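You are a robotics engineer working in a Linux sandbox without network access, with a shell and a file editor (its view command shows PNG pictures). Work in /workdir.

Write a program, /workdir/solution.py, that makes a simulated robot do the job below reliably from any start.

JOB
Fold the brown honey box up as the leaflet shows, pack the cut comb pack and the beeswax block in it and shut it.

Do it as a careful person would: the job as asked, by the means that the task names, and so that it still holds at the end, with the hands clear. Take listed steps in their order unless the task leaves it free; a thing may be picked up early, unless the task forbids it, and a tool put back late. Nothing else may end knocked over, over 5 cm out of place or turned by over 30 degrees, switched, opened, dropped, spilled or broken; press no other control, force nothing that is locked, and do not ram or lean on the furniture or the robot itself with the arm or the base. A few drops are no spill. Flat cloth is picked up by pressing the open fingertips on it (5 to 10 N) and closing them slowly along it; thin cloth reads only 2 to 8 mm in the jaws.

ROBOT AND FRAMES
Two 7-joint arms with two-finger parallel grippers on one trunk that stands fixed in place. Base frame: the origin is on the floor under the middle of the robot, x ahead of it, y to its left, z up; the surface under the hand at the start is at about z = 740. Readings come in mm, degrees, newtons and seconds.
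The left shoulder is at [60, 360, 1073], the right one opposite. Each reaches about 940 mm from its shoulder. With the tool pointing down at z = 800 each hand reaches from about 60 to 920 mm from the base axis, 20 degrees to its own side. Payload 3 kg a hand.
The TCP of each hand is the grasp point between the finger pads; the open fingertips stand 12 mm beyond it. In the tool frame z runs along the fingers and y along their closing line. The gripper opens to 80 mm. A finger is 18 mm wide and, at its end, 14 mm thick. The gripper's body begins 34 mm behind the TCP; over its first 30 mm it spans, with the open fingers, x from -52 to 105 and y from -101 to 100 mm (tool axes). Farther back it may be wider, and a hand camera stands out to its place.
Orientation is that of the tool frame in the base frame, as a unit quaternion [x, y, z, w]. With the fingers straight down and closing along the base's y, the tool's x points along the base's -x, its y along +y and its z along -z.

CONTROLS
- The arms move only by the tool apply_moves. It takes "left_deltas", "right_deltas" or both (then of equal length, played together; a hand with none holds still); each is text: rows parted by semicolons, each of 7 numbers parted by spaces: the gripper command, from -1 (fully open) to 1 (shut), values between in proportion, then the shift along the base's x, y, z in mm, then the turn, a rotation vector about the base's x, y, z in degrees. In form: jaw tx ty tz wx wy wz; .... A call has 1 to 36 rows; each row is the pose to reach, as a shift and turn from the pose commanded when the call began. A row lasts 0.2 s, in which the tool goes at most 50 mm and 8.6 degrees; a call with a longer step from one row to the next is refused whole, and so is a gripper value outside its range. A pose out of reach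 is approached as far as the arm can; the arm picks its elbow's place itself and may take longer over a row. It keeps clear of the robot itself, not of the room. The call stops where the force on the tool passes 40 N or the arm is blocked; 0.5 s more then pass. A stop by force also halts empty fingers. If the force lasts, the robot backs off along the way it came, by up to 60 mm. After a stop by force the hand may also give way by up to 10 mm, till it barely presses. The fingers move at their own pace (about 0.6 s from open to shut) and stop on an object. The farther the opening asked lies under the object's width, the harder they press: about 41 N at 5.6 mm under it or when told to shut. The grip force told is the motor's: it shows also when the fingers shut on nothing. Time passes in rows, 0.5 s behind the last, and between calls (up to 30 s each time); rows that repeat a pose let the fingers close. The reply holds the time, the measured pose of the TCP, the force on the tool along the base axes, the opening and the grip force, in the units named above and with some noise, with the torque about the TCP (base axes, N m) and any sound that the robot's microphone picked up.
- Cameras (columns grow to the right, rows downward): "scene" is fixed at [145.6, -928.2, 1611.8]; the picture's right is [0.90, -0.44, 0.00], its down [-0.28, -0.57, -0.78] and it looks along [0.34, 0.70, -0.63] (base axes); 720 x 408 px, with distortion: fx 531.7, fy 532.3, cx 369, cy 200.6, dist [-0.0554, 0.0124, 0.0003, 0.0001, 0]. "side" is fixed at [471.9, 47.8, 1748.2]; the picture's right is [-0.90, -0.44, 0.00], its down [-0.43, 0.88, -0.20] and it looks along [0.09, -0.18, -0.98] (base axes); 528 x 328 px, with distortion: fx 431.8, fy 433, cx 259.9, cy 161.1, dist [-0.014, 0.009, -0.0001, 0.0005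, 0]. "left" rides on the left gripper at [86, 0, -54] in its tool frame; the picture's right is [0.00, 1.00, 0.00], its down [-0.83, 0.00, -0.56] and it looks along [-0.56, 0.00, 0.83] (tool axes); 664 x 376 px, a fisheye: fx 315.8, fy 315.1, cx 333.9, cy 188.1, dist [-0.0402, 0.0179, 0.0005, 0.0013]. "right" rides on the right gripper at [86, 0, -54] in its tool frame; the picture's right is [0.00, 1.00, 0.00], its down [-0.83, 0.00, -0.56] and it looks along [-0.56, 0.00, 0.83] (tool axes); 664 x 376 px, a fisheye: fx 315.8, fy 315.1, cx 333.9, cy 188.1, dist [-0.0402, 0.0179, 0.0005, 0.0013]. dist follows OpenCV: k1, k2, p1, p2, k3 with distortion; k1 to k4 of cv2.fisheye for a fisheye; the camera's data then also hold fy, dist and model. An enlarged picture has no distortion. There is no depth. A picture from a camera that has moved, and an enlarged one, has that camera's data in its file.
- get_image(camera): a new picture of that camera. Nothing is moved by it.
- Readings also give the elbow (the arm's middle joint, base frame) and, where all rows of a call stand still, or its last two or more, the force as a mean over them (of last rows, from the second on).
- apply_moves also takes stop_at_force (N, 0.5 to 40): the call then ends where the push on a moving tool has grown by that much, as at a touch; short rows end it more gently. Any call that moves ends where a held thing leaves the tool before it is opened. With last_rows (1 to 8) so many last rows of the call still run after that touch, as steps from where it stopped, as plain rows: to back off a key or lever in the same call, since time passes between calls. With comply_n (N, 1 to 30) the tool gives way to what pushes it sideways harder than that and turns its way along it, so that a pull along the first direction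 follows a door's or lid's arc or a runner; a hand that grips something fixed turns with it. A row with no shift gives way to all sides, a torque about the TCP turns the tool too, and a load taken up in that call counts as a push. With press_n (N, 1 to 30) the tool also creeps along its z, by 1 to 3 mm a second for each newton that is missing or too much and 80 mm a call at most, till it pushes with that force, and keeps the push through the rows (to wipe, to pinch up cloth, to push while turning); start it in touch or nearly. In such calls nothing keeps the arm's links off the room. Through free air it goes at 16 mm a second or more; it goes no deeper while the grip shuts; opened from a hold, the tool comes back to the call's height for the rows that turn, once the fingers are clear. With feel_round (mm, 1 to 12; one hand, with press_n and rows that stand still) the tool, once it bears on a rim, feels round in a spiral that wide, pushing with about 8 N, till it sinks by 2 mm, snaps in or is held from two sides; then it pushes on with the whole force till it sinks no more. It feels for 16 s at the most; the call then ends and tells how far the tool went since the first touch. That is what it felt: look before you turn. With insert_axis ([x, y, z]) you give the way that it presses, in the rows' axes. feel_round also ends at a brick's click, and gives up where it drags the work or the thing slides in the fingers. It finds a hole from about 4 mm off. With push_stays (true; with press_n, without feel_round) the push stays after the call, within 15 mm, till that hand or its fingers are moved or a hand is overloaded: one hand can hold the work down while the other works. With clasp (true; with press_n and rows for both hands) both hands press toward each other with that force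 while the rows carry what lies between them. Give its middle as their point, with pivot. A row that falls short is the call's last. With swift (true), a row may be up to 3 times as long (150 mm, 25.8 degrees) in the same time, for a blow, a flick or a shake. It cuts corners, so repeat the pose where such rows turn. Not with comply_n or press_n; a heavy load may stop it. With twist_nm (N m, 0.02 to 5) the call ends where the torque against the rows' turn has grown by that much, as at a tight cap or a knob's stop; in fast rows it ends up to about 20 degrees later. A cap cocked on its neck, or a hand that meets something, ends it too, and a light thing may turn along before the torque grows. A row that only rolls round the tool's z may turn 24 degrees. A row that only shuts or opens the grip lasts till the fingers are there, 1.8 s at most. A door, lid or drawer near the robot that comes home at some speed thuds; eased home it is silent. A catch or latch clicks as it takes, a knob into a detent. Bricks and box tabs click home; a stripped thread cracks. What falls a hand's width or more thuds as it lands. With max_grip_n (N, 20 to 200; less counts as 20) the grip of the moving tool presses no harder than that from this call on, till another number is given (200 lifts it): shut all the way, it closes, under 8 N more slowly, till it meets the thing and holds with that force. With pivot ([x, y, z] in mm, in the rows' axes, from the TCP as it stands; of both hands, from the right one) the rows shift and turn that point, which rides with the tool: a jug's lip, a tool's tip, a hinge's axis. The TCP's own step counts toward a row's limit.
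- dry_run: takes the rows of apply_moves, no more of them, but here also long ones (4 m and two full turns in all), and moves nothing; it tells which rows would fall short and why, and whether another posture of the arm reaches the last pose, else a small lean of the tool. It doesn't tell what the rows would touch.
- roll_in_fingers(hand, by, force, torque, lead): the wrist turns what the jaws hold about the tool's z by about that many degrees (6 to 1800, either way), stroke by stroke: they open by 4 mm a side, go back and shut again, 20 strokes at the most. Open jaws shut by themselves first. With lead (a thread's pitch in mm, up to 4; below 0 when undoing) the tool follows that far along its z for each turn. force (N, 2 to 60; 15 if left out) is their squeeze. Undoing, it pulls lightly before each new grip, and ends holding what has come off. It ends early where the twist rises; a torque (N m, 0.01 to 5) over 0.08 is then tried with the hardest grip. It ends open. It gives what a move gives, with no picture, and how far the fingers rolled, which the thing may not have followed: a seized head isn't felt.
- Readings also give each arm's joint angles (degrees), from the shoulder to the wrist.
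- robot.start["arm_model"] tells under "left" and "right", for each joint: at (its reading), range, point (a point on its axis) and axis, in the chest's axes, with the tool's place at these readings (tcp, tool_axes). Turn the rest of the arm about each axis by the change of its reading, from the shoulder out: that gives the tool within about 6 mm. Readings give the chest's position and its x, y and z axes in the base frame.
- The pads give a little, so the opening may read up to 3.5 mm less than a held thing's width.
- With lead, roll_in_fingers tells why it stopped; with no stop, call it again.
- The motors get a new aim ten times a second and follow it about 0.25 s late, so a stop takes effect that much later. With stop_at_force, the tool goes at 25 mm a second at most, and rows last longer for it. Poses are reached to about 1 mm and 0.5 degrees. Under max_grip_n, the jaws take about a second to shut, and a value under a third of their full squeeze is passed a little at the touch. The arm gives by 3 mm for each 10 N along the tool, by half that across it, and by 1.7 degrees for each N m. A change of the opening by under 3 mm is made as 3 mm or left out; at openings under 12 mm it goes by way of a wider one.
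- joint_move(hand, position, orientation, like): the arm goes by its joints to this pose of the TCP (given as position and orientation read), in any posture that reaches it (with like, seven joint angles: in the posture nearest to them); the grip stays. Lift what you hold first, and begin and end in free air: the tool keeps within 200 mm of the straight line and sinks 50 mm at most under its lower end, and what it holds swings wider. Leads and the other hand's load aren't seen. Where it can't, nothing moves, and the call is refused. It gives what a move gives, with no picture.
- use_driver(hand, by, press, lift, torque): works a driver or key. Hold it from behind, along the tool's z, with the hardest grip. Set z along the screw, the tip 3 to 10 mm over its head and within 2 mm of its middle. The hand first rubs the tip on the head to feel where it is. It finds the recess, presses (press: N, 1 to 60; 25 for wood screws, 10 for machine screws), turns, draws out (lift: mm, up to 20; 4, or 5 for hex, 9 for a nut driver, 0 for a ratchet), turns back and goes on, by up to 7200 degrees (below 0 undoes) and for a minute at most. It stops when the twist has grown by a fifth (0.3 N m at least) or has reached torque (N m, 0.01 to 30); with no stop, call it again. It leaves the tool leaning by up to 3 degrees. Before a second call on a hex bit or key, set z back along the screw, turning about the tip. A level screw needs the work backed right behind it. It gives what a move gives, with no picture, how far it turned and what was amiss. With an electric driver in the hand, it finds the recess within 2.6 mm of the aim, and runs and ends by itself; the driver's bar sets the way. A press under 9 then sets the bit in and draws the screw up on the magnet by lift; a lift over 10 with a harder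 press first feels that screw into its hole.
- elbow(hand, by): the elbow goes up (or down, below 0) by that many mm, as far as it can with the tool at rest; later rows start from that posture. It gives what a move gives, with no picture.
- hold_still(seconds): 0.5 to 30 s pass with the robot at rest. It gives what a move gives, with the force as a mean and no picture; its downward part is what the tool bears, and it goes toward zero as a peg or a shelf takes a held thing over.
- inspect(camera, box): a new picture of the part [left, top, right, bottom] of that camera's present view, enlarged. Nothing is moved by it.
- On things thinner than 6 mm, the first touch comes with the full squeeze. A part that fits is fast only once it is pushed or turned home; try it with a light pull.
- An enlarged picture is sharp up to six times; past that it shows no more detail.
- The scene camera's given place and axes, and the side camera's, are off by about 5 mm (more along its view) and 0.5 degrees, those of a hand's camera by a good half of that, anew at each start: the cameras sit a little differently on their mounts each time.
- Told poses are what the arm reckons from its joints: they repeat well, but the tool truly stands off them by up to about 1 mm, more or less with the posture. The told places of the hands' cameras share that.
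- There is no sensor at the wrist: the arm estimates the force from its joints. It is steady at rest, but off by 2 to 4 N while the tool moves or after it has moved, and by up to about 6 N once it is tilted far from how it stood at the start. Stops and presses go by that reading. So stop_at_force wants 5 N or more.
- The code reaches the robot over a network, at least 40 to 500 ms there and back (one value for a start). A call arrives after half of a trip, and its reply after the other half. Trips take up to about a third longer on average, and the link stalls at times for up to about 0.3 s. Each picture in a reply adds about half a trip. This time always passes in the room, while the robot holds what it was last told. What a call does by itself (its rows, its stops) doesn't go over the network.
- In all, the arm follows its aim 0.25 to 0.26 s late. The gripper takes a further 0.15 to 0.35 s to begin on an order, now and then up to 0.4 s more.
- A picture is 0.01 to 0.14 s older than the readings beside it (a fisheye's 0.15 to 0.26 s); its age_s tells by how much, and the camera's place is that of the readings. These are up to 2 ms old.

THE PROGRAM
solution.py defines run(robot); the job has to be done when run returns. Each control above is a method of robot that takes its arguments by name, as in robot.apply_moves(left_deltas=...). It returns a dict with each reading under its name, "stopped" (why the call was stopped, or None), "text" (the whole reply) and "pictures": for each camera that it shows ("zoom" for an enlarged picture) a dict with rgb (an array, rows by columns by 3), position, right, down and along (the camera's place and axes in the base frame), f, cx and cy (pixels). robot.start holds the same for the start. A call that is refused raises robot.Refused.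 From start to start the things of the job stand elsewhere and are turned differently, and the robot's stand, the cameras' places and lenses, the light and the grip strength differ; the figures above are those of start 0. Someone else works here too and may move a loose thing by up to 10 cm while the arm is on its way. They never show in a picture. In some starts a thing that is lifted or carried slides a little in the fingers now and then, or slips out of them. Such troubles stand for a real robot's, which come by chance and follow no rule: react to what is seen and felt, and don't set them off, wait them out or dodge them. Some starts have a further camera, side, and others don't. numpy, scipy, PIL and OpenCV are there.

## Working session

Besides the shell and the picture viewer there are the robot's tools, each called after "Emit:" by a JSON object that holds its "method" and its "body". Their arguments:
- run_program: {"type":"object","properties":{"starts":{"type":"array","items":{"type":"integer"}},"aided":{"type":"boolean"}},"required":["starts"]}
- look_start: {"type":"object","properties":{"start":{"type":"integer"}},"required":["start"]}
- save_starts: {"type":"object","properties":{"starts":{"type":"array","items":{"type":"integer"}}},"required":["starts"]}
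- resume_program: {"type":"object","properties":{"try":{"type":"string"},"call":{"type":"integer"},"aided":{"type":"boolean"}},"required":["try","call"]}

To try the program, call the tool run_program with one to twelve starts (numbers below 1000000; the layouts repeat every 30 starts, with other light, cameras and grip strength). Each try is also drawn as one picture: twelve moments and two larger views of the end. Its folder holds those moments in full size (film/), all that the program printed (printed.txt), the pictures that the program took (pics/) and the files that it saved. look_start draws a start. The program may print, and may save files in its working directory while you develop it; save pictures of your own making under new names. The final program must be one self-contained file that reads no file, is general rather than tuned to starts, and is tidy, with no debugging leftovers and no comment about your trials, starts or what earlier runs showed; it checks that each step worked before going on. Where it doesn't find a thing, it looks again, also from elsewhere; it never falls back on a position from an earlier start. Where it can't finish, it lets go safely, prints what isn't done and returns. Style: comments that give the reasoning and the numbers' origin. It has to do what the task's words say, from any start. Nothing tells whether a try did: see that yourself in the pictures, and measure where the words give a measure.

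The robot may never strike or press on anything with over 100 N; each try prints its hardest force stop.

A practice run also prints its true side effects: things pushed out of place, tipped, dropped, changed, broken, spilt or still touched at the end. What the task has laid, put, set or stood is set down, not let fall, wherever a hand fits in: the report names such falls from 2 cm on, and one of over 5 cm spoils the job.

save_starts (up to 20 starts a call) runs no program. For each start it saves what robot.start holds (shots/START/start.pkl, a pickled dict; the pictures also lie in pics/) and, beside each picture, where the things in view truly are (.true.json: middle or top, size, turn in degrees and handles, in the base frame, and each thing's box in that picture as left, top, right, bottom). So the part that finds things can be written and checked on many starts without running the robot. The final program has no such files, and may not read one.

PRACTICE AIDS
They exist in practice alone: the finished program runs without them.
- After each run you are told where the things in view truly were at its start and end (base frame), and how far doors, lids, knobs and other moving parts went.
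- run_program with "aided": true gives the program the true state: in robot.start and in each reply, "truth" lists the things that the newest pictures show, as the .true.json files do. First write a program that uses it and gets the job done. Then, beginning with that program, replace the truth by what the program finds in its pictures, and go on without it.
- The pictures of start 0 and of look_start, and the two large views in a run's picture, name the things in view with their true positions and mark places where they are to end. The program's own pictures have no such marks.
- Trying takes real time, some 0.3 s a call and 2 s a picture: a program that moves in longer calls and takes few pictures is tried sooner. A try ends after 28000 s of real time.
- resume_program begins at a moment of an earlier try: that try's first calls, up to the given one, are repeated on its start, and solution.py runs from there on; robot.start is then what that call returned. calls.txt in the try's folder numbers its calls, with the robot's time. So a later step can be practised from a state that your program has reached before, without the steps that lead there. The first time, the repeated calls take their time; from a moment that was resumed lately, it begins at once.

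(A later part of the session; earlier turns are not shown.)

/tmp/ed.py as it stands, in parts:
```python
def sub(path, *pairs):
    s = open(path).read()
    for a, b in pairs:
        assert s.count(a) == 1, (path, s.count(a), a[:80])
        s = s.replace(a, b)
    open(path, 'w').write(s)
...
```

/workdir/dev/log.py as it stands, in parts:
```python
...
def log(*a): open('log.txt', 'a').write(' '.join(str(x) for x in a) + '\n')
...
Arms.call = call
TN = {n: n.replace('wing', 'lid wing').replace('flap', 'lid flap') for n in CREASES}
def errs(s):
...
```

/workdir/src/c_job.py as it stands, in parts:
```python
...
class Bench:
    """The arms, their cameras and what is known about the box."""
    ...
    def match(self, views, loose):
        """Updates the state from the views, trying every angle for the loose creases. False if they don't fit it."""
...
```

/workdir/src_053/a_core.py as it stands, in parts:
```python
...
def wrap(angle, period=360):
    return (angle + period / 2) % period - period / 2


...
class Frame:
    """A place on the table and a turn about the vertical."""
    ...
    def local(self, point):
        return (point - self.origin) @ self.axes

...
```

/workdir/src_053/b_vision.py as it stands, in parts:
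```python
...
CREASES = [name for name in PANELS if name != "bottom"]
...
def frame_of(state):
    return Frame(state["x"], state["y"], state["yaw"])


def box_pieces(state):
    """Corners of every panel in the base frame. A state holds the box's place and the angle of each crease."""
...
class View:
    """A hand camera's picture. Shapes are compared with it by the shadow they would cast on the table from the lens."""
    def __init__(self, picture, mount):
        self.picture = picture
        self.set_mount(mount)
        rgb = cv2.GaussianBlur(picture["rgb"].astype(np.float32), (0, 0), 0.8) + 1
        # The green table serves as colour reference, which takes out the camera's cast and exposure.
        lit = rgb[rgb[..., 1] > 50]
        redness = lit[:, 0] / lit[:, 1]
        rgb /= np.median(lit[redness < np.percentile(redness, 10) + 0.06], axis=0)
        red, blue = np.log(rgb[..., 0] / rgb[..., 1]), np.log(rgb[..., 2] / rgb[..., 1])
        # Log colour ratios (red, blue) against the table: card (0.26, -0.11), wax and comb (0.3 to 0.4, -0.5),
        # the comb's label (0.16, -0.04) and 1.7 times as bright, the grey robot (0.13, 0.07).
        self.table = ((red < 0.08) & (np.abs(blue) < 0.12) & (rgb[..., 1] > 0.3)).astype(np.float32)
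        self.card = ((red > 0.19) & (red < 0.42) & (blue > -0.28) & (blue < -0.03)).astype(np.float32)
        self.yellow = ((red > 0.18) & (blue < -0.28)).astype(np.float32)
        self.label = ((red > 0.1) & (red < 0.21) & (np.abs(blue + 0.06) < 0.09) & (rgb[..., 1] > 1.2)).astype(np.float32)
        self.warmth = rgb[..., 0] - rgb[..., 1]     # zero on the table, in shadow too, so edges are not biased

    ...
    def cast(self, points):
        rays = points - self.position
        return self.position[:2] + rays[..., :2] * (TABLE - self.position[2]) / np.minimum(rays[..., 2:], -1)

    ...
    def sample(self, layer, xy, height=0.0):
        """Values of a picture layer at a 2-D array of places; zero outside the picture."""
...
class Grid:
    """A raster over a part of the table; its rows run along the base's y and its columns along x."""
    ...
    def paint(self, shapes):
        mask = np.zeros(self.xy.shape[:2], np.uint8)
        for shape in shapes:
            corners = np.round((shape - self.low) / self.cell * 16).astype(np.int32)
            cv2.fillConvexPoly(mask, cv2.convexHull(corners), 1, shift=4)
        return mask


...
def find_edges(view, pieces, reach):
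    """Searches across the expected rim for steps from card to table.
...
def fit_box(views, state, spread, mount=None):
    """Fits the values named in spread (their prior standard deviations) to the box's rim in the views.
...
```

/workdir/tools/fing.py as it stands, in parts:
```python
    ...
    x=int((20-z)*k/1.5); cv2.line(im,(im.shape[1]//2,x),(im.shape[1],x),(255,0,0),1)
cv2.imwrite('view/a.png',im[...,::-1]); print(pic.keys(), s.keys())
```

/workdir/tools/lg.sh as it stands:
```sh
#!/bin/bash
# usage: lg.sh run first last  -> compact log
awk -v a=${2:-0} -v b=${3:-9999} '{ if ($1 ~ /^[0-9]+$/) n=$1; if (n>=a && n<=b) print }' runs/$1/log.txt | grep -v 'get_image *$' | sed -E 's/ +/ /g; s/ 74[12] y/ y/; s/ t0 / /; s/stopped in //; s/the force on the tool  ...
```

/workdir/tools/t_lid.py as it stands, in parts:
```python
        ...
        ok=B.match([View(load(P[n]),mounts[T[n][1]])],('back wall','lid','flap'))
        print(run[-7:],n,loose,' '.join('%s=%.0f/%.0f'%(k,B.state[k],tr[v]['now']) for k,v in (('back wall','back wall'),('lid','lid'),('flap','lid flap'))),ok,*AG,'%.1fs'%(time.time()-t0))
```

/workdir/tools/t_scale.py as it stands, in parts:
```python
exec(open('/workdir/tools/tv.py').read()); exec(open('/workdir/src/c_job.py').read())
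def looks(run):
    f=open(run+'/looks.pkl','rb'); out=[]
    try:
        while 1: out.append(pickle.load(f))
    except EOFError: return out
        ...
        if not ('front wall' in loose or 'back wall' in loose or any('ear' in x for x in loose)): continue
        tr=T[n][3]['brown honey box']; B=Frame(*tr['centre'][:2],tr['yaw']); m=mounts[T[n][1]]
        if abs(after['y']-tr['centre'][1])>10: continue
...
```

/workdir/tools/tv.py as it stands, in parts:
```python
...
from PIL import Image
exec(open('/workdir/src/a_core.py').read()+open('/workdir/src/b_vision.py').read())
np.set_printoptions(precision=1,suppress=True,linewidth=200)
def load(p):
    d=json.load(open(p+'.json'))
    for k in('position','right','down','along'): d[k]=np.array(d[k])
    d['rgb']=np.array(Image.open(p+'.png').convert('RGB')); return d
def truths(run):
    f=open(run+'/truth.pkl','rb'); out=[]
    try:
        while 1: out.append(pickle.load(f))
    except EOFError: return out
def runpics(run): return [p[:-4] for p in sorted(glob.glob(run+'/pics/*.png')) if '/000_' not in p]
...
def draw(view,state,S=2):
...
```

```bash
cd /workdir && grep -n "SEE" runs/057_start39/log.txt | cut -c1-230 | sed -n 8,34p; for s in 30 35 37 39 41 42 44 45 47 48 49 50; do grep -B1 "False" runs/057_start$s/log.txt | cut -c1-60,170-260 | tr '\n' ' '; echo; done
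```

```text
143:    SEE 543.4 -46.5 y-0.3 err(1.4 0.5 0.0) rs=86/85 rfe=-9/-8 rbe=-11/-8 ls=11/11 ag 0.87 0.93 True
156:    SEE 557.2 -44.9 y0.6 err(1.2 1.1 0.2) rs=86/85 rfe=-9/-8 rbe=-12/-8 ls=41/41 ag 0.93 0.94 True
165:    SEE 561.6 -44.7 y1.0 err(1.7 1.3 0.2) rs=85/84 rfe=-9/-8 rbe=-11/-8 ls=50/48 ag 0.94 0.93 True
181:    SEE 564.7 -45.1 y1.7 err(0.7 0.9 -0.1) rs=86/84 rfe=-9/-8 rbe=-9/-8 ls=87/87 lfe=-13/-14 lbe=-15/-14 ag 0.98 0.99 True
188:    SEE 564.8 -45.4 y1.6 err(0.8 0.5 -0.1) rs=85/84 rfe=-9/-8 rbe=-9/-8 ls=87/87 lfe=-14/-14 lbe=-15/-14 ag 0.99 0.98 True
200:    SEE 537.5 -43.9 y0.1 err(-0.5 1.1 0.1) rs=87/85 rfe=-9/-8 rbe=-9/-8 ls=88/87 lfe=-13/-14 lbe=-14/-14 ag 1.02 1.02 True
207:    SEE 538.0 -44.9 y0.1 err(-0.0 0.1 0.1) rs=86/85 rfe=-9/-8 rbe=-9/-8 ls=87/87 lfe=-14/-14 lbe=-15/-14 ag 1.00 1.00 True
230:    SEE 535.9 -44.9 y1.3 err(0.9 1.1 0.2) rs=79/78 rfe=-9/-8 rbe=80/80 ls=80/80 lfe=-14/-14 lbe=82/79 ag 0.95 0.96 True
237:    SEE 536.0 -44.5 y1.3 err(1.1 1.5 0.3) rs=79/78 rfe=-9/-8 rbe=82/80 ls=80/80 lfe=56/-14 lbe=78/79 ag 0.98 0.98 True
259:    SEE 536.9 -45.0 y1.4 err(0.9 0.9 0.3) rs=80/79 rfe=79/83 rbe=82/80 ls=80/80 lfe=84/-14 lbe=77/79 ag 0.98 0.98 True
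264:    SEE 537.3 -45.9 y1.3 err(1.3 0.1 0.2) rs=80/79 rfe=80/83 rbe=82/80 ls=80/80 lfe=84/-14 lbe=77/79 ag 0.98 0.98 True
277:    SEE 537.4 -42.4 y1.5 err(1.4 -0.4 0.1) iw=26/27 rs=80/79 rfe=80/83 rbe=82/80 ls=80/80 lfe=84/-14 lbe=77/79 ag 0.96 0.95 True
284:    SEE 536.7 -40.6 y1.5 err(0.7 1.4 0.1) iw=25/27 rs=80/79 rfe=78/83 rbe=82/80 ls=80/80 lfe=84/-14 lbe=78/79 ag 0.94 0.94 True
303:    SEE 537.3 -38.8 y1.9 err(0.4 2.2 -0.2) fw=52/53 wt=28/30 iw=29/28 rs=84/83 rfe=75/83 rbe=79/76 ls=83/82 lfe=84/-37 lbe=79/77 ag 1.01 1.02 True
344:    SEE 539.3 -38.8 y2.5 err(0.4 1.2 0.1) fw=88/89 wt=82/80 iw=98/99 rs=89/89 rfe=82/90 rbe=77/76 ls=80/80 lfe=84/-48 lbe=74/77 ag 0.89 0.91 True
349:    SEE 540.3 -39.5 y2.6 err(1.3 0.4 0.1) fw=82/89 wt=82/80 iw=98/99 rs=93/89 rfe=82/90 rbe=77/76 ls=79/80 lfe=85/-48 lbe=74/77 ag 1.01 1.01 True
362:    SEE 540.2 -39.8 y3.0 err(1.3 1.2 0.1) fw=84/89 wt=82/80 iw=98/99 rs=91/89 rfe=82/90 rbe=77/76 ls=80/80 lfe=85/-48 lbe=74/77 ag 1.01 1.02 True
375:    SEE 536.2 -40.5 y3.1 err(1.2 0.4 0.3) fw=83/89 wt=82/80 iw=98/99 rs=91/89 rfe=82/90 rbe=77/76 rlw=17/18 ls=79/80 lfe=85/-48 lbe=74/77 ag 1.01 1.02 True
390:    SEE 530.3 -41.9 y3.5 err(0.3 0.1 -0.0) fw=84/89 wt=82/80 iw=98/99 rs=92/89 rfe=82/90 rbe=77/76 rlw=91/91 ls=80/79 lfe=84/-48 lbe=74/77 ag 0.99 0.99 True
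393:    SEE 530.8 -42.2 y3.3 err(0.7 -0.2 -0.2) fw=84/89 wt=82/80 iw=98/99 rs=90/89 rfe=82/90 rbe=77/76 rlw=90/91 ls=84/79 lfe=84/-48 lbe=74/77 ag 0.99 0.99 True
406:    SEE 534.4 -43.2 y2.6 err(1.5 0.8 0.1) fw=84/89 wt=82/80 iw=98/99 rs=89/89 rfe=82/90 rbe=77/76 rlw=91/91 ls=82/79 lfe=84/-48 lbe=74/77 llw=16/18 ag 1.00 0.99 True
421:    SEE 540.3 -43.9 y1.9 err(1.3 1.1 0.1) fw=84/89 wt=82/80 iw=98/99 rs=89/89 rfe=82/90 rbe=77/76 rlw=90/91 ls=82/79 lfe=84/-48 lbe=74/77 llw=91/92 ag 1.03 1.02 True
424:    SEE 539.9 -44.2 y1.9 err(0.9 0.8 0.1) fw=83/89 wt=82/80 iw=98/99 rs=90/89 rfe=82/90 rbe=77/76 rlw=90/91 ls=80/79 lfe=84/-48 lbe=74/77 llw=91/92 ag 1.00 1.00 True
427:    SEE 540.1 -43.3 y1.7 err(1.2 1.6 -0.0) fw=86/89 wt=82/80 iw=98/99 rs=89/89 rfe=82/90 rbe=76/76 rlw=91/91 ls=80/79 lfe=84/-48 lbe=74/77 llw=92/92 ag 0.99 0.98 True
440:    SEE 540.6 -47.5 y1.7 err(2.6 1.4 0.2) fw=86/89 wt=82/80 iw=98/99 lf=17/18 rs=89/89 rfe=82/90 rbe=76/76 rlw=91/91 ls=80/79 lfe=84/-48 lbe=74/77 llw=92/92 ag 0.98 0.98 True
454:    SEE 540.0 -54.5 y1.8 err(1.0 1.5 0.1) fw=86/89 wt=83/80 iw=98/99 lf=69/70 rs=89/88 rfe=82/90 rbe=75/76 rlw=91/91 ls=80/79 lfe=85/-48 lbe=74/77 llw=92/92 ag 0.98 1.00 True
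476:    SEE 540.0 -56.2 y1.7 err(0.1 0.8 -0.3) fw=89/89 wt=83/80 iw=98/99 bw=17/17 l=13/12 lf=67/70 rs=89/88 rfe=82/90 rbe=75/81 rlw=94/90 ls=84/83 lfe=85/-57 lbe=75/79 llw=95/92 ag 1.00 0.98 True
535 1104.7 view:516 box 543 -70 741 y3.0 t0 get_image      SEE 541.6 -67.2 y3.6 err(-1.2 2.8 0.6) fw=90/89 wt=80/813/92 ag 0.00 0.00 0.00 0.00 False 
538 1340.7 view:516 box 475 -47 741 y0.0 t0 get_image      SEE 472.3 -46.4 y0.2 err(-2.7 0.6 0.2) fw=89/89 wt=80/7996/93 ag 0.00 0.00 0.00 0.00 False 
561 1337.6 view:516 box 477 -55 741 y3.0 t0 get_image      SEE 476.5 -53.9 y3.5 err(-0.4 1.1 0.5) fw=89/89 wt=80/7996/94 ag 0.06 0.06 0.01 0.01 False 
529 1110.4 view:516 box 542 -59 741 y2.0 t0 get_image      SEE 542.4 -57.8 y2.0 err(0.4 1.2 0.0) fw=90/89 wt=83/80 1/92 ag 0.00 0.00 0.00 0.00 False 
547 1140.6 view:516 box 477 -59 741 y2.0 t0 get_image      SEE 477.4 -56.3 y1.7 err(0.4 2.7 -0.3) fw=90/90 wt=80/7893/94 ag 0.01 0.01 0.00 0.00 False 
504 1115.1 view:516 box 461 -58 741 y-1.0 t0 get_image      SEE 459.5 -56.0 y-1.2 err(-1.5 2.0 -0.2) fw=90/89 wt=79/w=94/94 ag 0.01 0.01 0.00 0.00 False 
509 1132.1 view:516 box 475 -67 741 y2.0 t0 get_image      SEE 474.0 -63.6 y2.6 err(-0.9 3.4 0.6) fw=89/90 wt=80/7893/94 ag 0.02 0.02 0.00 0.01 False 
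540 1146.8 view:516 box 489 -59 741 y4.0 t0 get_image      SEE 487.8 -56.3 y4.4 err(-1.0 2.8 0.4) fw=90/89 wt=80/802/92 ag 0.01 0.02 0.01 0.01 False 
516 1108.8 view:516 box 479 -57 741 y-2.0 t0 get_image      SEE 479.3 -54.9 y-1.2 err(0.3 2.1 0.8) fw=89/90 wt=80/7892/93 ag 0.01 0.02 0.00 0.00 False 
539 1321.7 view:516 box 475 -60 741 y0.0 t0 get_image      SEE 474.6 -57.9 y0.3 err(-0.4 2.1 0.3) fw=90/89 wt=79/7994/96 ag 0.00 0.00 0.01 0.01 False 
514 1166.2 view:516 box 475 -49 741 y0.0 t0 get_image      SEE 473.4 -47.8 y0.7 err(-1.6 1.2 0.7) fw=91/89 wt=80/7990/94 ag 0.01 0.01 0.01 0.01 False 
518 1188.2 view:516 box 490 -52 741 y5.0 t0 get_image      SEE 487.7 -50.4 y5.6 err(-2.2 1.8 0.6) fw=88/89 wt=79/7995/95 ag 0.00 0.00 0.00 0.00 False 
```

```bash
cd /workdir && tools/lg.sh 057_start39 524 540 170; cat > /tmp/t1.py <<'E'
exec(open('/workdir/tools/tv.py').read()); exec(open('/workdir/src/c_job.py').read())
def looks(run):
    f=open(run+'/looks.pkl','rb'); out=[]
    try:
        while 1: out.append(pickle.load(f))
    except EOFError: return out
run='runs/057_start39'
tt=truths(run); ns=[t[0] for t in tt]; T={t[0]:t for t in tt}; pp=runpics(run); P=dict(zip(ns,pp[-len(ns):]))
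ims=[]
for n,before,loose,after,mounts,nv in looks(run):
    if 'left front ear' in loose and not ims or n==529:
        i=ns.index(n); m=mounts[T[n][1]]
        V=[View(load(P[k]),m) for k in ns[i-nv+1:i+1]]
        print(n,[P[k] for k in ns[i-nv+1:i+1]])
        ims+=[draw(v,after,1) for v in V]
while len(ims)<4: ims.append(0*ims[0])
Image.fromarray(np.vstack([np.hstack(ims[:2]),np.hstack(ims[2:4])])).save('view/a.png')
E
python3 /tmp/t1.py
```

```text
524 1102.0 push_lid:1207 box 541 -57 744 y2.0 t2 L(1.4 27.4 89.6)(1.4 27.4 89.6) g0.0 f33.8 F(-0 3 0) RF11 rbe=90 lbe=92 bw=91 l=38 
525 1103.6 push_lid:1207 box 542 -57 y2.0 t1 L(0.6 13.3 82.2)(0.6 13.3 82.2) g0.0 f33.6 F(-0 2 0) RF11 lbe=93 l=53 
526 1106.8 tuck_flap:1325 box 542 -58 y2.0 R(20.7 -91.0 57.4)(-18.8 -91.1 57.4) g39.5 f0.1 F(-0 -1 -0) 
527 1109.0 tuck_flap:1326 box 542 -58 y2.0 R(20.9 -96.0 87.7)(-18.6 -95.9 87.6) g39.5 f0.0 F(0 -0 -2) 
528 1110.4 tuck_flap:1328 box 542 -59 y2.0 L(1.0 10.1 76.0)(1.0 10.1 76.0) g0.0 f33.9 F(-0 -0 2) lbe=94 l=61 
 SEE 542.4 -57.8 y2.0 err(0.4 1.2 0.0) fw=90/89 wt=83/80 iw=98/99 bw=88/91 l=65/61 lf=68/70 rs=90/88 rfe=86/90 rbe=81/90 rlw=90/90 ls=85/85 lfe=86/-61 lbe=77/94 llw=91/92
530 1119.0 tuck_flap:1331 box 542 -59 y2.0 R(20.6 -52.3 66.9)(-18.9 -52.2 66.9) g39.5 f0.1 F(-1 -1 -2) lbe=93 bw=90 l=63 lf=106 
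531 1122.8 tuck_flap:1333 box 542 -59 y2.0 L(0.9 5.1 64.5)(0.9 5.1 64.5) g0.0 f34.5 F(2 3 2) R(20.9 -57.1 50.4)(-18.6 -57.0 50.3) g39.5 f0.0 F(-1 -2 -1) lbe=96 bw=91 l=75
532 1125.6 tuck_flap:1335 box 542 -59 y2.0 R(21.0 -87.1 53.4)(-18.5 -87.0 53.3) g39.5 f0.0 F(-0 -1 -1) bw=90 lf=98 
533 1127.2 tuck_flap:1336 box 542 -59 y2.0 R(20.4 -116.8 105.2)(-19.1 -116.7 105.3) g39.5 f0.1 F(-0 0 -2) ls=87 l=76 lf=97 
534 1128.4 press_lid:1341 box 542 -60 y2.0 L(0.4 3.6 60.6)(0.4 3.6 60.6) g0.0 f33.5 F(-1 1 3) bw=91 l=79 
535 1129.4 press_lid:1341 box 542 -60 y2.0 L(0.7 2.3 57.2)(0.7 2.3 57.2) g0.0 f33.3 F(-1 1 4) ls=88 rs=89 l=83 lf=95 
536 1130.4 press_lid:1341 box 542 -60 y2.0 L(1.0 1.8 54.2)(1.0 1.8 54.2) g0.0 f34.3 F(1 1 2) l=86 lf=93 
537 1131.4 press_lid:1341 box 542 -61 y2.0 L(0.9 2.2 51.4)(0.9 2.2 51.4) g0.0 f33.8 F(2 2 3) ls=89 l=89 lf=91 
538 1132.4 press_lid:1341 box 543 -61 y2.0 L(0.1 2.2 49.0)(0.1 2.2 49.0) g0.0 f34.2 F(2 3 6) ls=90 l=92 lf=88 
539 1143.0 press_lid:1344 box 543 -61 y2.0 hold_still 
540 1144.5 press_lid:1345 box 542 -61 y2.0 L(0.3 1.4 56.3)(0.3 1.4 56.3) g0.0 f33.5 F(0 0 -0) rbe=89 lbe=89 bw=87 l=93 lf=87 
213 ['runs/057_start39/pics/248_right', 'runs/057_start39/pics/252_right']
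529 ['runs/057_start39/pics/585_right']
```

View /workdir/view/a.png

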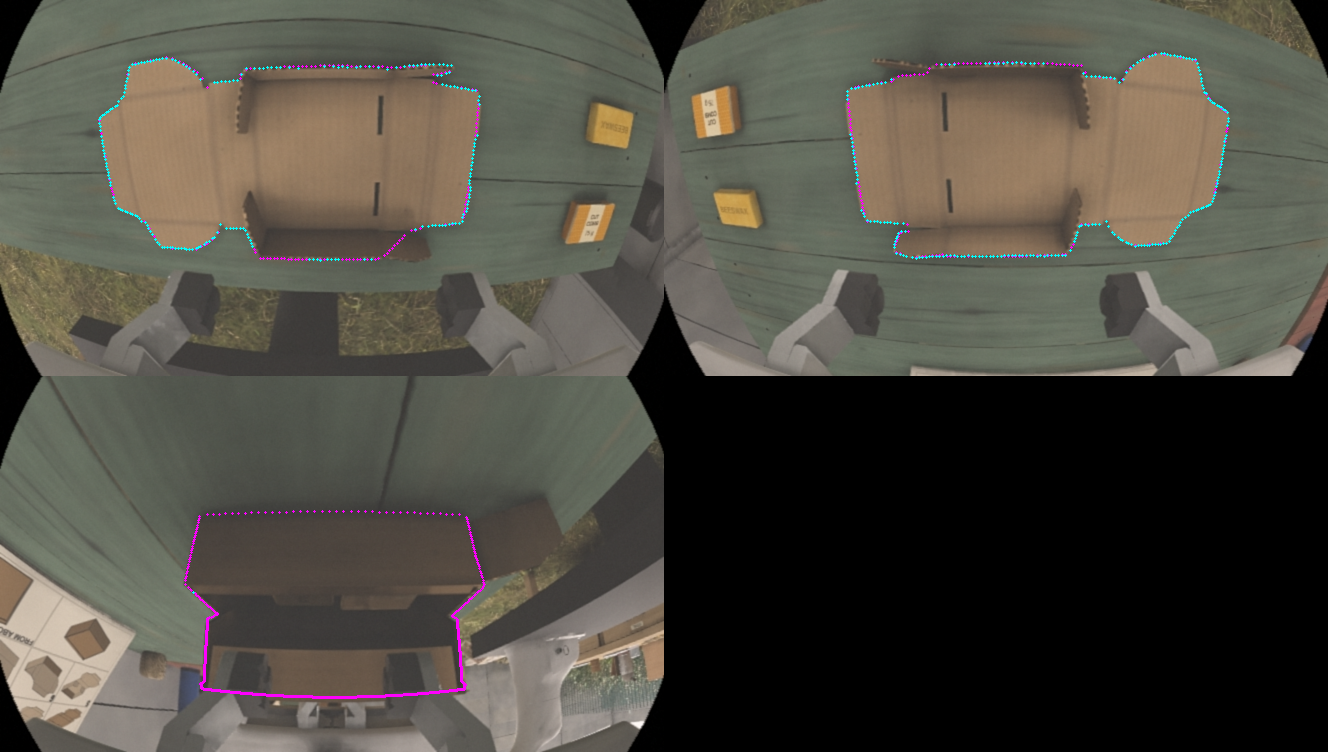

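```bash
cd /workdir && cat > /tmp/t2.py <<'E'
exec(open('/workdir/tools/tv.py').read()); exec(open('/workdir/src/c_job.py').read())
def ratios(p):
    rgb = cv2.GaussianBlur(p["rgb"].astype(np.float32), (0, 0), 0.8) + 1
    lit = rgb[rgb[..., 1] > 50]; redness = lit[:, 0] / lit[:, 1]
    ref=np.median(lit[redness < np.percentile(redness, 10) + 0.06], axis=0); n=rgb/ref
    return rgb,n,np.log(n[..., 0] / n[..., 1]), np.log(n[..., 2] / n[..., 1]),ref
np.set_printoptions(precision=2)
for f,pts in (('248',dict(ear=(415,248),side=(330,245),lit=(320,150),tabshadow=(330,264),base=(300,320),pad=(200,290),grass=(380,310),slot=(378,195),table=(300,30))),('585',dict(wall=(330,165),ear=(510,165),tabsh=(330,120),inside=(330,255),flap=(330,290)))):
    p=load('runs/057_start39/pics/%s_right'%f); rgb,n,r,b,ref=ratios(p); print(ref)
    for k,(u,v) in pts.items():
        s=np.s_[v-2:v+3,u-2:u+3]; print(k,rgb[s].mean((0,1)),'g %.2f red %.2f blue %.2f'%(n[s][...,1].mean(),r[s].mean(),b[s].mean()))
E
python3 /tmp/t2.py
```

```text
[ 98.85 105.71  92.6 ]
ear [82.76 72.51 63.91] g 0.69 red 0.20 blue 0.01
side [82.1  71.59 63.33] g 0.68 red 0.20 blue 0.01
lit [152.84 126.27  99.05] g 1.19 red 0.26 blue -0.11
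tabshadow [92.38 96.77 85.28] g 0.92 red 0.02 blue 0.01
base [63.13 60.32 58.68] g 0.57 red 0.11 blue 0.10
pad [68.94 66.75 64.37] g 0.63 red 0.10 blue 0.10
grass [90.   84.72 67.49] g 0.80 red 0.13 blue -0.10
slot [94.65 83.23 71.38] g 0.79 red 0.19 blue -0.02
table [ 93.68 100.09  87.92] g 0.95 red 0.00 blue 0.00
[91.42 95.97 85.09]
wall [78.02 69.98 63.43] g 0.73 red 0.16 blue 0.02
ear [79.11 71.22 63.98] g 0.74 red 0.15 blue 0.01
tabsh [73.61 73.53 67.48] g 0.77 red 0.05 blue 0.03
inside [61.93 59.26 58.16] g 0.62 red 0.09 blue 0.10
flap [103.33  87.34  72.82] g 0.91 red 0.22 blue -0.06
```

```bash
cd /workdir && cat > tools/t_shade.py <<'E'
exec(open('/workdir/tools/tv.py').read()); exec(open('/workdir/src/c_job.py').read())
def looks(run):
    f=open(run+'/looks.pkl','rb'); out=[]
    try:
        while 1: out.append(pickle.load(f))
    except EOFError: return out
def classes(p):
    rgb = cv2.GaussianBlur(p["rgb"].astype(np.float32), (0, 0), 0.8) + 1
    lit = rgb[rgb[..., 1] > 50]; redness = lit[:, 0] / lit[:, 1]
    ref=np.median(lit[redness < np.percentile(redness, 10) + 0.06], axis=0); n=rgb/ref
    return n,np.log(n[..., 0] / n[..., 1]), np.log(n[..., 2] / n[..., 1]),ref
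np.set_printoptions(precision=2)
rows=[]
for run in sorted(glob.glob('runs/057_start*')):
    tt=truths(run); ns=[t[0] for t in tt]; T={t[0]:t for t in tt}; pp=runpics(run); P=dict(zip(ns,pp[-len(ns):]))
    L=looks(run)
    for want in ('left front ear','right back ear'):
        n,before,loose,after,mounts,nv=[l for l in L if want in l[2]][0]
        for k in ns[ns.index(n)-1:ns.index(n)+1]:
            p=load(P[k]); v=View(p,mounts[T[n][1]]); N,r,b,ref=classes(p)
            g=Grid(np.array([after['x'],after['y']])-250,np.array([after['x'],after['y']])+300,1)
            st=dict(after); 
            for e in ('left front ear','right front ear'): st[e]=T[n][3][e]['now']
            m=cv2.erode(g.paint([v.cast(q) for q in box_pieces(st)]),np.ones((5,5)))>0
            R,B,G,C=(v.sample(x.astype(np.float32),g.xy)[m] for x in (r,b,N[...,1],v.card))
            miss=C<.5
            dark=np.percentile(p['rgb'][100:300,150:520].mean(2),0.5)
            print(run[-2:],T[n][1][0],'ref',ref.round(),'dark %.0f'%dark,'lit r%.2f b%.2f g%.2f'%(np.median(R),np.median(B),np.median(G)),'miss %.2f'%miss.mean(),*(('r',np.percentile(R[miss],[10,50]),'b',np.percentile(B[miss],[50,90]),'g',np.percentile(G[miss],[50,90])) if miss.mean()>.01 else ()), 'pad r%.2f b%.2f'%(np.median(r[280:300,195:210]),np.median(b[280:300,195:210])))
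            break
E
python3 tools/t_shade.py
```

```text
30 r ref [104. 113.  97.] dark 64 lit r0.26 b-0.10 g1.17 miss 0.13 r [0.16 0.2 ] b [0.01 0.05] g [0.69 0.77] pad r0.10 b0.11
30 l ref [107. 112.  96.] dark 64 lit r0.26 b-0.10 g1.18 miss 0.11 r [0.18 0.21] b [0.01 0.04] g [0.68 0.74] pad r0.09 b0.10
35 r ref [ 97. 106.  96.] dark 60 lit r0.26 b-0.10 g1.16 miss 0.12 r [0.17 0.2 ] b [-0.    0.03] g [0.67 0.74] pad r0.10 b0.08
35 l ref [106. 122. 112.] dark 72 lit r0.26 b-0.10 g1.21 miss 0.11 r [0.17 0.2 ] b [-0.01  0.03] g [0.7  0.76] pad r0.10 b0.09
37 r ref [88. 95. 83.] dark 51 lit r0.26 b-0.10 g1.15 miss 0.13 r [0.17 0.2 ] b [0.   0.04] g [0.65 0.75] pad r0.11 b0.09
37 l ref [121. 136. 125.] dark 77 lit r0.25 b-0.10 g1.16 miss 0.12 r [0.16 0.19] b [0.01 0.04] g [0.67 0.76] pad r0.10 b0.10
39 r ref [ 99. 106.  93.] dark 60 lit r0.25 b-0.10 g1.15 miss 0.13 r [0.17 0.2 ] b [0.01 0.04] g [0.68 0.78] pad r0.10 b0.10
39 l ref [107. 116. 103.] dark 69 lit r0.25 b-0.10 g1.17 miss 0.11 r [0.17 0.2 ] b [0.   0.03] g [0.69 0.77] pad r0.10 b0.09
41 r ref [111. 124. 106.] dark 67 lit r0.26 b-0.10 g1.16 miss 0.11 r [0.17 0.2 ] b [-0.    0.04] g [0.65 0.72] pad r0.11 b0.10
41 l ref [106. 121. 106.] dark 67 lit r0.26 b-0.10 g1.17 miss 0.11 r [0.17 0.2 ] b [0.01 0.04] g [0.65 0.73] pad r0.11 b0.10
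42 r ref [100. 113. 107.] dark 64 lit r0.25 b-0.10 g1.16 miss 0.10 r [0.17 0.2 ] b [-0.01  0.01] g [0.65 0.71] pad r0.12 b0.07
42 l ref [106. 119. 110.] dark 70 lit r0.25 b-0.10 g1.15 miss 0.08 r [0.18 0.2 ] b [-0.01  0.01] g [0.66 0.71] pad r0.12 b0.07
44 r ref [102. 117. 111.] dark 65 lit r0.25 b-0.09 g1.16 miss 0.07 r [0.17 0.19] b [-0.01  0.01] g [0.64 0.7 ] pad r0.12 b0.07
44 l ref [ 99. 113. 105.] dark 66 lit r0.25 b-0.10 g1.18 miss 0.05 r [0.18 0.2 ] b [-0.02 -0.01] g [0.64 0.69] pad r0.12 b0.06
45 r ref [116. 127. 110.] dark 66 lit r0.27 b-0.10 g1.17 miss 0.12 r [0.19 0.22] b [0.   0.04] g [0.66 0.72] pad r0.11 b0.11
45 l ref [115. 129. 114.] dark 71 lit r0.27 b-0.10 g1.19 miss 0.10 r [0.19 0.22] b [-0.    0.03] g [0.66 0.72] pad r0.11 b0.11
47 r ref [115. 121. 103.] dark 64 lit r0.27 b-0.10 g1.16 miss 0.12 r [0.18 0.21] b [0.01 0.06] g [0.63 0.72] pad r0.10 b0.11
47 l ref [117. 127. 109.] dark 71 lit r0.27 b-0.11 g1.18 miss 0.11 r [0.18 0.21] b [0.01 0.05] g [0.65 0.72] pad r0.11 b0.11
48 r ref [84. 93. 86.] dark 54 lit r0.25 b-0.10 g1.16 miss 0.12 r [0.16 0.19] b [-0.    0.03] g [0.68 0.75] pad r0.09 b0.08
48 l ref [110. 118. 106.] dark 69 lit r0.25 b-0.09 g1.14 miss 0.10 r [0.16 0.19] b [-0.01  0.02] g [0.67 0.75] pad r0.10 b0.08
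49 r ref [109. 121. 110.] dark 65 lit r0.25 b-0.10 g1.17 miss 0.13 r [0.16 0.19] b [0.   0.03] g [0.66 0.73] pad r0.10 b0.09
49 l ref [107. 118. 105.] dark 67 lit r0.25 b-0.10 g1.17 miss 0.11 r [0.17 0.2 ] b [0.   0.03] g [0.67 0.74] pad r0.11 b0.09
50 r ref [119. 136. 126.] dark 78 lit r0.25 b-0.10 g1.17 miss 0.11 r [0.17 0.2 ] b [-0.    0.03] g [0.67 0.74] pad r0.11 b0.08
50 l ref [117. 128. 115.] dark 71 lit r0.25 b-0.10 g1.17 miss 0.10 r [0.18 0.2 ] b [-0.    0.03] g [0.65 0.7 ] pad r0.11 b0.09
```

```bash
cd /workdir && cp -r src src_057 && cat > /tmp/p.py <<'E'
exec(open('tools/ed.py').read())
sub('src/b_vision.py',
("""        # the comb's label (0.16, -0.04) and 1.7 times as bright, the grey robot (0.13, 0.07).
""","""        # card in shade (0.2, 0) and 0.7 times as bright, the comb's label (0.16, -0.04) and 1.7 times as bright,
        # the grey robot (0.12, 0.08).
        shaded = (red > 0.155) & (np.abs(blue - 0.01) < 0.05) & (rgb[..., 1] < 0.85)
"""),
("self.card = ((red > 0.19) & (red < 0.42) & (blue > -0.28) & (blue < -0.03)).astype(np.float32)",
 "self.card = ((red > 0.19) & (red < 0.42) & (blue > -0.28) & (blue < -0.03) | shaded).astype(np.float32)"))
E
python3 /tmp/p.py; cat > tools/t_match.py <<'E'
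# usage: t_match.py out.pkl runs... : repeats every logged match with the present vision code
exec(open('/workdir/tools/tv.py').read()); exec(open('/workdir/src/c_job.py').read())
cv2.setNumThreads(1)
def looks(run):
    f=open(run+'/looks.pkl','rb'); out=[]
    try:
        while 1: out.append(pickle.load(f))
    except EOFError: return out
TN = {n: n.replace('wing', 'lid wing').replace('flap', 'lid flap') for n in CREASES}
out=[]
for run in sys.argv[2:]:
    tt=truths(run); ns=[t[0] for t in tt]; T={t[0]:t for t in tt}; pp=runpics(run); P=dict(zip(ns,pp[-len(ns):]))
    for n,before,loose,after,mounts,nv in looks(run):
        if n not in T: continue
        i=ns.index(n); V=[View(load(P[k]),mounts[T[k][1]]) for k in ns[i-nv+1:i+1]]
        b=Bench.__new__(Bench); b.state=dict(before); ok=b.match(V,loose)
        tr=T[n][3]; c=tr['brown honey box']; B=Frame(*c['centre'][:2],c['yaw'])
        e=lambda s:(*B.local(frame_of(s).origin)[:2],wrap(s['yaw']-B.yaw),*(s[k]-tr.get(TN[k],{}).get('now',np.nan) for k in loose))
        out.append((run[-2:],n,loose,nv,ok,e(after),e(b.state)))
pickle.dump(out,open(sys.argv[1],'wb'))
E
cat > tools/t_match_sum.py <<'E'
import sys,pickle,numpy as np,collections
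np.set_printoptions(precision=1,suppress=True,linewidth=200)
L=[x for f in sys.argv[1:] for x in pickle.load(open(f,'rb'))]; G=collections.defaultdict(list)
for x in L: G[(tuple(k.replace('right ','').replace('left ','') for k in x[2]),x[3])].append(x)
for k,v in G.items():
    print(k,len(v),'fail',sum(not x[4] for x in v))
    for j,nm in ((5,'old'),(6,'new')):
        E=np.array([x[j] for x in v]); print('   ',nm,'mean',np.nanmean(E,0),'sd',np.nanstd(E,0),'max',np.nanmax(abs(E),0))
E
(time python3 tools/t_match.py /tmp/m1.pkl runs/057_start{30,35,37,39,41,42}) 2>&1 | grep -v '^$' & python3 tools/t_match.py /tmp/m2.pkl runs/057_start{44,45,47,48,49,50}; wait; python3 tools/t_match_sum.py /tmp/m1.pkl /tmp/m2.pkl
```

```text
real	2m8.789s
user	2m8.566s
sys	0m0.220s
(('side',), 1) 112 fail 0
    old mean [-0.2  0.7  0.1  0.7] sd [1.  0.7 0.3 1.8] max [4.6 2.5 0.6 6.6]
    new mean [-0.2  0.7  0.1  0.7] sd [1.  0.7 0.3 1.8] max [2.9 2.5 0.6 6.6]
(('side',), 2) 24 fail 0
    old mean [-0.3  0.7  0.1  0.6] sd [0.7 0.7 0.3 0.4] max [1.5 2.3 0.6 1.3]
    new mean [-0.3  0.7  0.1  0.8] sd [0.7 0.7 0.3 0.3] max [1.5 2.3 0.6 1.5]
(('back ear', 'back ear'), 2) 31 fail 0
    old mean [-0.1  0.4 -0.1 -0.4 -0.6] sd [0.5 0.8 0.3 1.  1.1] max [1.  2.  0.7 2.  3.1]
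    new mean [-0.1  0.4 -0.1 -0.4 -0.9] sd [0.5 0.9 0.3 1.  1.1] max [1.1 2.  0.7 2.2 3.1]
(('front ear', 'front ear'), 2) 24 fail 0
    old mean [-0.4  0.9  0.2 -2.1  6.5] sd [ 0.8  0.6  0.3  1.9 23.8] max [ 2.   2.3  0.6  4.8 97.9]
    new mean [-0.4  0.8  0.2 -2.1 -0.7] sd [0.8 0.6 0.3 1.9 1.7] max [2.  2.2 0.6 4.8 4.7]
(('inner wall',), 1) 24 fail 0
    old mean [-0.1  0.6  0.1 -0.6] sd [0.8 0.8 0.3 1. ] max [1.7 2.  0.6 2.2]
    new mean [-0.1  0.6  0.1 -0.6] sd [0.8 0.8 0.3 1. ] max [1.7 1.9 0.6 2.2]
(('front wall',), 2) 37 fail 0
    old mean [-0.5  0.9  0.1 -0.5] sd [0.8 0.8 0.3 1.2] max [1.9 2.6 0.6 2.9]
    new mean [-0.5  0.9  0.1 -0.5] sd [0.7 0.8 0.3 1.2] max [1.9 2.5 0.6 3.1]
(('wing',), 1) 97 fail 0
    old mean [-0.3  0.6 -0.1 -0.7] sd [0.8 0.8 0.3 0.5] max [2.8 2.  1.1 2.3]
    new mean [-0.3  0.6 -0.1 -0.7] sd [0.9 0.8 0.3 0.5] max [3.3 2.  1.3 2.3]
(('flap',), 1) 37 fail 0
    old mean [ 0.3  0.8 -0.1  0.1] sd [0.7 0.8 0.3 1.4] max [2.6 2.8 0.7 2.5]
    new mean [ 0.3  0.8 -0.1  0.2] sd [0.7 0.8 0.3 1.3] max [2.7 2.9 0.7 2.2]
(('back wall', 'lid'), 2) 56 fail 3
    old mean [ 0.   0.2  0.1  0.6 -0.7] sd [0.9 0.9 0.4 1.1 1.8] max [2.1 2.2 0.8 3.5 6.7]
    new mean [-0.1  0.4  0.1  0.7 -0.9] sd [0.9 0.9 0.4 1.1 1.5] max [2.1 2.5 0.8 3.5 5.9]
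((), 1) 49 fail 12
    old mean [-0.4  0.4  0.2] sd [1.1 1.2 0.4] max [2.7 3.4 0.8]
    new mean [-0.5  0.4  0.1] sd [1.1 1.1 0.4] max [2.7 3.4 0.8]
```

```bash
cd /workdir && cat > /tmp/t3.py <<'E'
exec(open('/workdir/tools/tv.py').read()); exec(open('/workdir/src/c_job.py').read())
def looks(run):
    f=open(run+'/looks.pkl','rb'); out=[]
    try:
        while 1: out.append(pickle.load(f))
    except EOFError: return out
L=[x for f in ('/tmp/m1.pkl','/tmp/m2.pkl') for x in pickle.load(open(f,'rb'))]
bad=[(x[0],x[1]) for x in L if not x[4] and x[2]]; print(bad)
ims=[]
for r,nn in bad[:2]:
    run='runs/057_start'+r
    tt=truths(run); ns=[t[0] for t in tt]; T={t[0]:t for t in tt}; pp=runpics(run); P=dict(zip(ns,pp[-len(ns):]))
    for n,before,loose,after,mounts,nv in looks(run):
        if n==nn:
            i=ns.index(n); m=mounts[T[n][1]]
            V=[View(load(P[k]),m) for k in ns[i-nv+1:i+1]]
            ims+=[draw(v,after,1) for v in V]
            print(fit_box(V,after,{'x':5,'y':5})[2],[ (len(e[0]),e[3]) for e in (find_edges(v,box_pieces(after),2.5) for v in V)])
Image.fromarray(np.vstack([np.hstack(ims[:2]),np.hstack(ims[2:4])])).save('view/a.png')
E
python3 /tmp/t3.py; grep -h "SEE" runs/057_start*/log.txt | grep -o "ag .*" | awk '{print $(NF-1)}' | sort | uniq -c | head -20
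```

```text
[('49', 459), ('50', 463), ('50', 504)]
0.7604651162790698 [(171, np.int64(168)), (236, np.int64(253))]
0.65625 [(217, np.int64(208)), (155, np.int64(241))]
      7 0.00
      5 0.01
      1 0.77
      1 0.81
      3 0.84
      1 0.85
      3 0.86
      2 0.87
      6 0.88
      2 0.89
      1 0.90
      3 0.91
      8 0.92
     13 0.93
     23 0.94
     33 0.95
     36 0.96
     41 0.97
     72 0.98
     59 0.99
```

View /workdir/view/a.png

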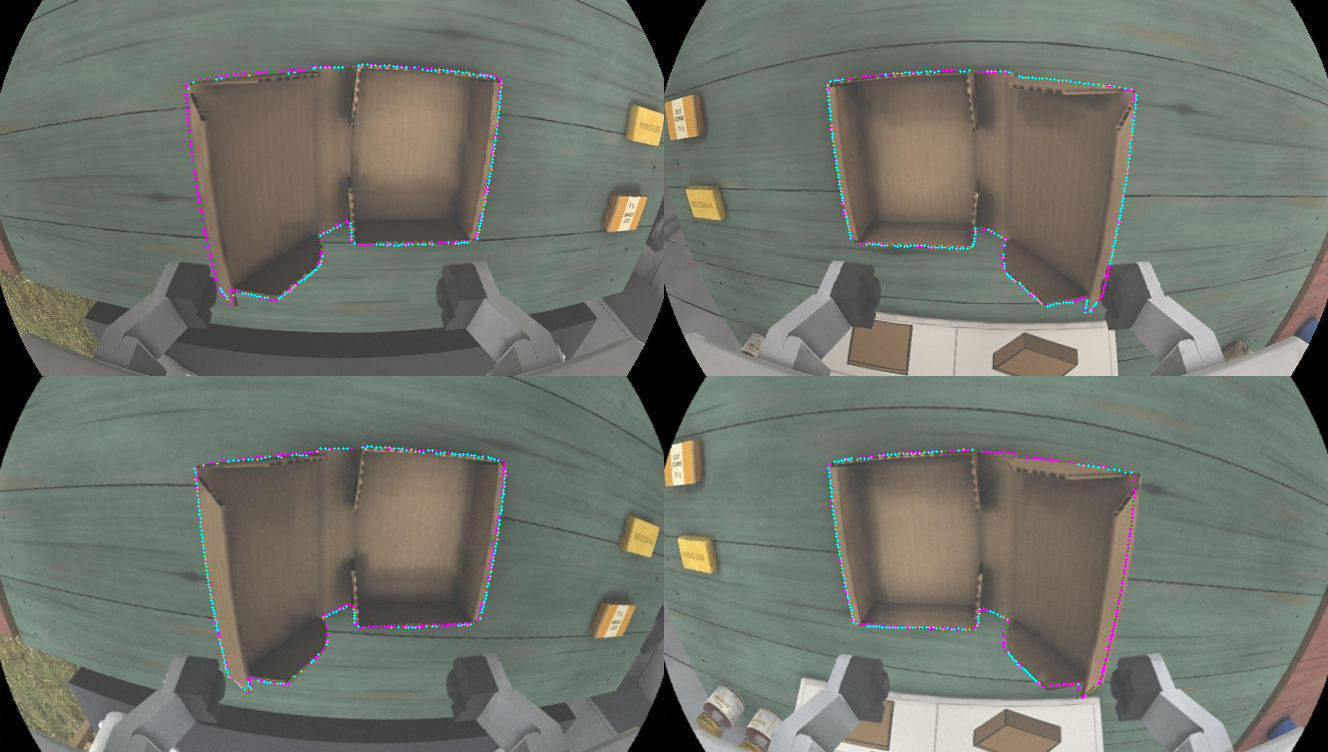

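```bash
cd /workdir && python3 - <<'E'
import json
t=json.load(open('shots/0/pics/000_scene.true.json'))
for x in (t['things'] if isinstance(t,dict) else t):
    if any(k in x['name'] for k in ('wall top','inner wall','flap')) or x['name']=='brown honey box': print(x)
E
grep -n "lock_front" runs/057_start39/log.txt | sed -E 's/ +/ /g' | cut -c1-200 | tail -28; grep -h -o "wt=[0-9]*/[0-9]* iw=[0-9]*/[0-9]*" runs/057_start*/log.txt | sed -E 's/=[0-9]*\//=/g' | sort | uniq -c | sort -k2 | tail -12
```

```text
{'name': 'brown honey box', 'centre': [515.0, -39.0, 741.0], 'size': [153.0, 123.0, 3.0], 'yaw': -77.0, 'tilt': 0, 'foot_top_z': [740.0, 743.0], 'box': [309, 207, 387, 262]}
{'name': 'brown honey box wall top', 'centre': [409.0, -63.0, 741.0], 'moves': 'turns', 'axis': [-0.22, 0.98, 0.0], 'pivot': [413.0, -62.0, 741.0], 'now': -0.0, 'shut_open': [90.0, 0.0], 'box': [292, 235, 330, 271]}
{'name': 'brown honey box inner wall', 'centre': [385.0, -68.0, 741.0], 'handles': [[372.0, -71.0, 741.0]], 'moves': 'turns', 'axis': [-0.22, 0.98, 0.0], 'pivot': [406.0, -63.0, 741.0], 'now': -0.0, 'shut_open': [90.0, 0.0], 'box': [279, 236, 328, 278]}
306:277 603.8 lock_front:1073 box 537 -41 741 y2.0 t0 R(0.7 -147.3 130.1)(0.8 -107.4 130.1) g39.9 f0.1 F(-1 -1 -0) 
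309:280 610.5 lock_front:1076 box 537 -41 742 y2.1 t0 LF20 R(0.4 -133.7 38.6)(0.4 -103.1 64.2) g39.9 f0.1 F(-1 1 -2) 
310:281 614.9 lock_front:1077 box 537 -41 742 y1.8 t1 LF20 R(1.1 -65.3 37.3)(0.9 -34.7 62.8) g39.9 f0.9 F(-1 -4 1) lfe=-41 ls=80 rs=82 rfe=88 fw=84 wt=40 iw=35 
311:282 615.9 lock_front:1080 box 537 -41 743 y1.8 t1 LF20 R(0.9 -62.6 37.9)(0.7 -27.7 57.2) g39.9 f1.3 F(1 -2 0) lfe=-42 ls=76 rfe=91 fw=88 wt=45 iw=39 bw=1 
312:283 616.9 lock_front:1080 box 537 -41 743 y1.8 t2 LF20 R(0.5 -61.8 36.5)(0.4 -24.3 50.2) g39.9 f0.0 F(-0 -1 2) rfe=95 fw=90 wt=51 iw=44 bw=2 
313:284 617.9 lock_front:1080 box 537 -41 743 y1.8 t2 LF20 R(0.8 -61.1 32.1)(0.7 -23.0 44.0) g39.9 f1.0 F(0 -2 3) rs=84 rfe=96 fw=91 wt=54 iw=50 
314:285 619.1 lock_front:1080 box 537 -41 743 y1.8 t1 LF19 R(1.5 -62.2 25.6)(1.2 -23.3 34.7) g39.9 f0.1 F(1 -1 3) ls=77 rs=85 rfe=95 wt=57 iw=61 bw=1 
315:286 621.2 lock_front:1080 box 537 -40 743 y1.8 t1 LF20 R(1.3 -61.7 22.3)(1.3 -35.8 26.0) g26.2 f7.1 F(-1 -8 3) ls=76 rs=87 rfe=92 fw=90 wt=68 iw=76 
316:287 622.8 lock_front:1080 box 538 -40 743 y2.1 t1 LF20 R(-0.0 -62.8 18.9)(0.1 -34.4 21.4) g28.5 f1.8 F(-0 -0 3) ls=78 rfe=89 fw=87 wt=69 iw=78 
317:288 624.6 lock_front:1080 box 538 -40 743 y2.1 t1 R(-0.4 -62.4 15.9)(-0.3 -43.4 16.5) g19.0 f2.3 F(1 -1 1) ls=77 rs=88 fw=88 wt=73 iw=91 STOP stopped in row 2 (right hand): the held thing left the
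318:289 626.6 lock_front:1080 box 538 -40 743 y2.1 t1 L(-38.7 161.4 2.5)(40.7 160.9 2.5) g79.4 f0.1 F(-6 5 20) 
319:290 627.4 lock_front:1080 box 538 -40 743 y2.1 t1 LF21 R(-0.3 -62.3 14.6)(-0.2 -43.7 15.2) g18.6 f2.2 F(2 -1 2) iw=92 
320:291 629.1 lock_front:1080 box 538 -40 744 y2.1 t2 LF18 R(-0.6 -62.1 16.7)(-0.6 -49.2 16.7) g12.9 f2.3 F(3 -1 -0) ls=75 rfe=90 fw=89 wt=68 iw=105 bw=0 l=1 
321:292 630.8 lock_front:1083 box 538 -40 743 y2.1 t2 R(-1.0 -62.3 16.9)(-1.0 -49.4 16.9) g12.9 f2.0 F(0 -0 -1) ls=76 bw=1 l=0 STOP stopped in row 5 (right hand): the held thing left the tool; the com
322:293 632.8 lock_front:1083 box 538 -40 743 y2.1 t2 L(-38.2 161.3 2.7)(41.2 160.8 2.7) g79.4 f0.1 F(-4 6 18) ls=75 
323:294 633.6 lock_front:1083 box 538 -40 743 y2.1 t2 LF18 R(-1.1 -62.4 17.5)(-1.1 -49.5 17.6) g12.9 f2.2 F(2 0 -2) 
324:295 635.2 lock_front:1085 box 538 -40 743 y2.1 t1 LF18 R(-0.4 -62.4 14.5)(-0.3 -49.1 14.5) g13.3 f2.6 F(-1 -3 4) ls=77 
325:296 636.2 lock_front:1085 box 538 -40 743 y2.1 t1 LF18 R(-0.0 -62.7 13.5)(0.0 -49.4 13.5) g13.3 f3.6 F(-2 -4 6) wt=69 
326:297 637.2 lock_front:1085 box 538 -40 743 y2.1 t1 LF17 R(0.4 -62.6 12.8)(0.5 -49.3 12.8) g13.3 f3.3 F(-1 -4 8) wt=70 iw=103 
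327:298 638.2 lock_front:1085 box 538 -40 743 y2.1 t1 LF17 R(0.8 -62.6 11.4)(0.8 -49.3 11.5) g13.3 f3.7 F(-3 -4 10) lfe=-43 ls=78 wt=72 iw=102 
328:299 639.5 lock_front:1089 box 539 -40 743 y2.5 t1 LF17 R(-0.2 -62.5 11.4)(-0.2 -53.4 11.3) g9.1 f21.3 F(0 -4 8) fw=90 wt=71 iw=109 
329:300 640.5 lock_front:1093 box 539 -40 743 y2.5 t1 LF18 R(-0.1 -62.4 10.8)(-0.1 -53.3 10.8) g9.1 f21.4 F(-2 -5 9) wt=72 iw=108 rlw=1 bw=0 
330:301 641.5 lock_front:1093 box 539 -40 743 y2.1 t1 LF18 R(0.5 -62.7 10.4)(0.5 -53.6 10.4) g9.1 f21.3 F(-5 -6 12) lfe=-44 wt=73 iw=107 
331:302 642.5 lock_front:1093 box 539 -40 743 y2.1 t1 LF18 R(0.4 -62.6 10.6)(0.3 -53.5 10.6) g9.1 f21.4 F(-5 -6 12) wt=77 iw=103 
332:303 643.5 lock_front:1093 box 539 -40 743 y2.1 t1 LF19 R(0.0 -62.6 11.1)(0.0 -53.5 11.1) g9.1 f21.4 F(-8 -8 14) ls=77 rs=89 wt=80 iw=100 heard: click, click
333:304 645.3 lock_front:1095 box 539 -40 743 y2.1 t1 LF18 R(0.7 -62.6 11.2)(0.7 -53.5 11.2) g9.1 f22.1 F(-3 -5 12) ls=78 bw=1 
334:305 647.0 lock_front:1097 box 539 -40 743 y2.1 t1 LF18 R(0.5 -68.3 12.9)(0.5 -48.2 12.8) g20.1 f0.1 F(-0 -0 2) lfe=-47 ls=79 iw=99 
335:306 649.5 lock_front:1098 box 539 -40 743 y2.1 t1 LF18 R(-1.8 -71.3 89.7)(-1.5 -40.9 89.9) g30.4 f0.1 F(0 0 -0) ls=80 fw=89 
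      2 wt=31 iw=27
      3 wt=31 iw=28
      1 wt=32 iw=26
      1 wt=32 iw=27
      1 wt=32 iw=28
      1 wt=33 iw=24
     15 wt=78 iw=100
     23 wt=78 iw=101
    121 wt=79 iw=100
     14 wt=80 iw=98
     71 wt=80 iw=99
     10 wt=81 iw=98
```

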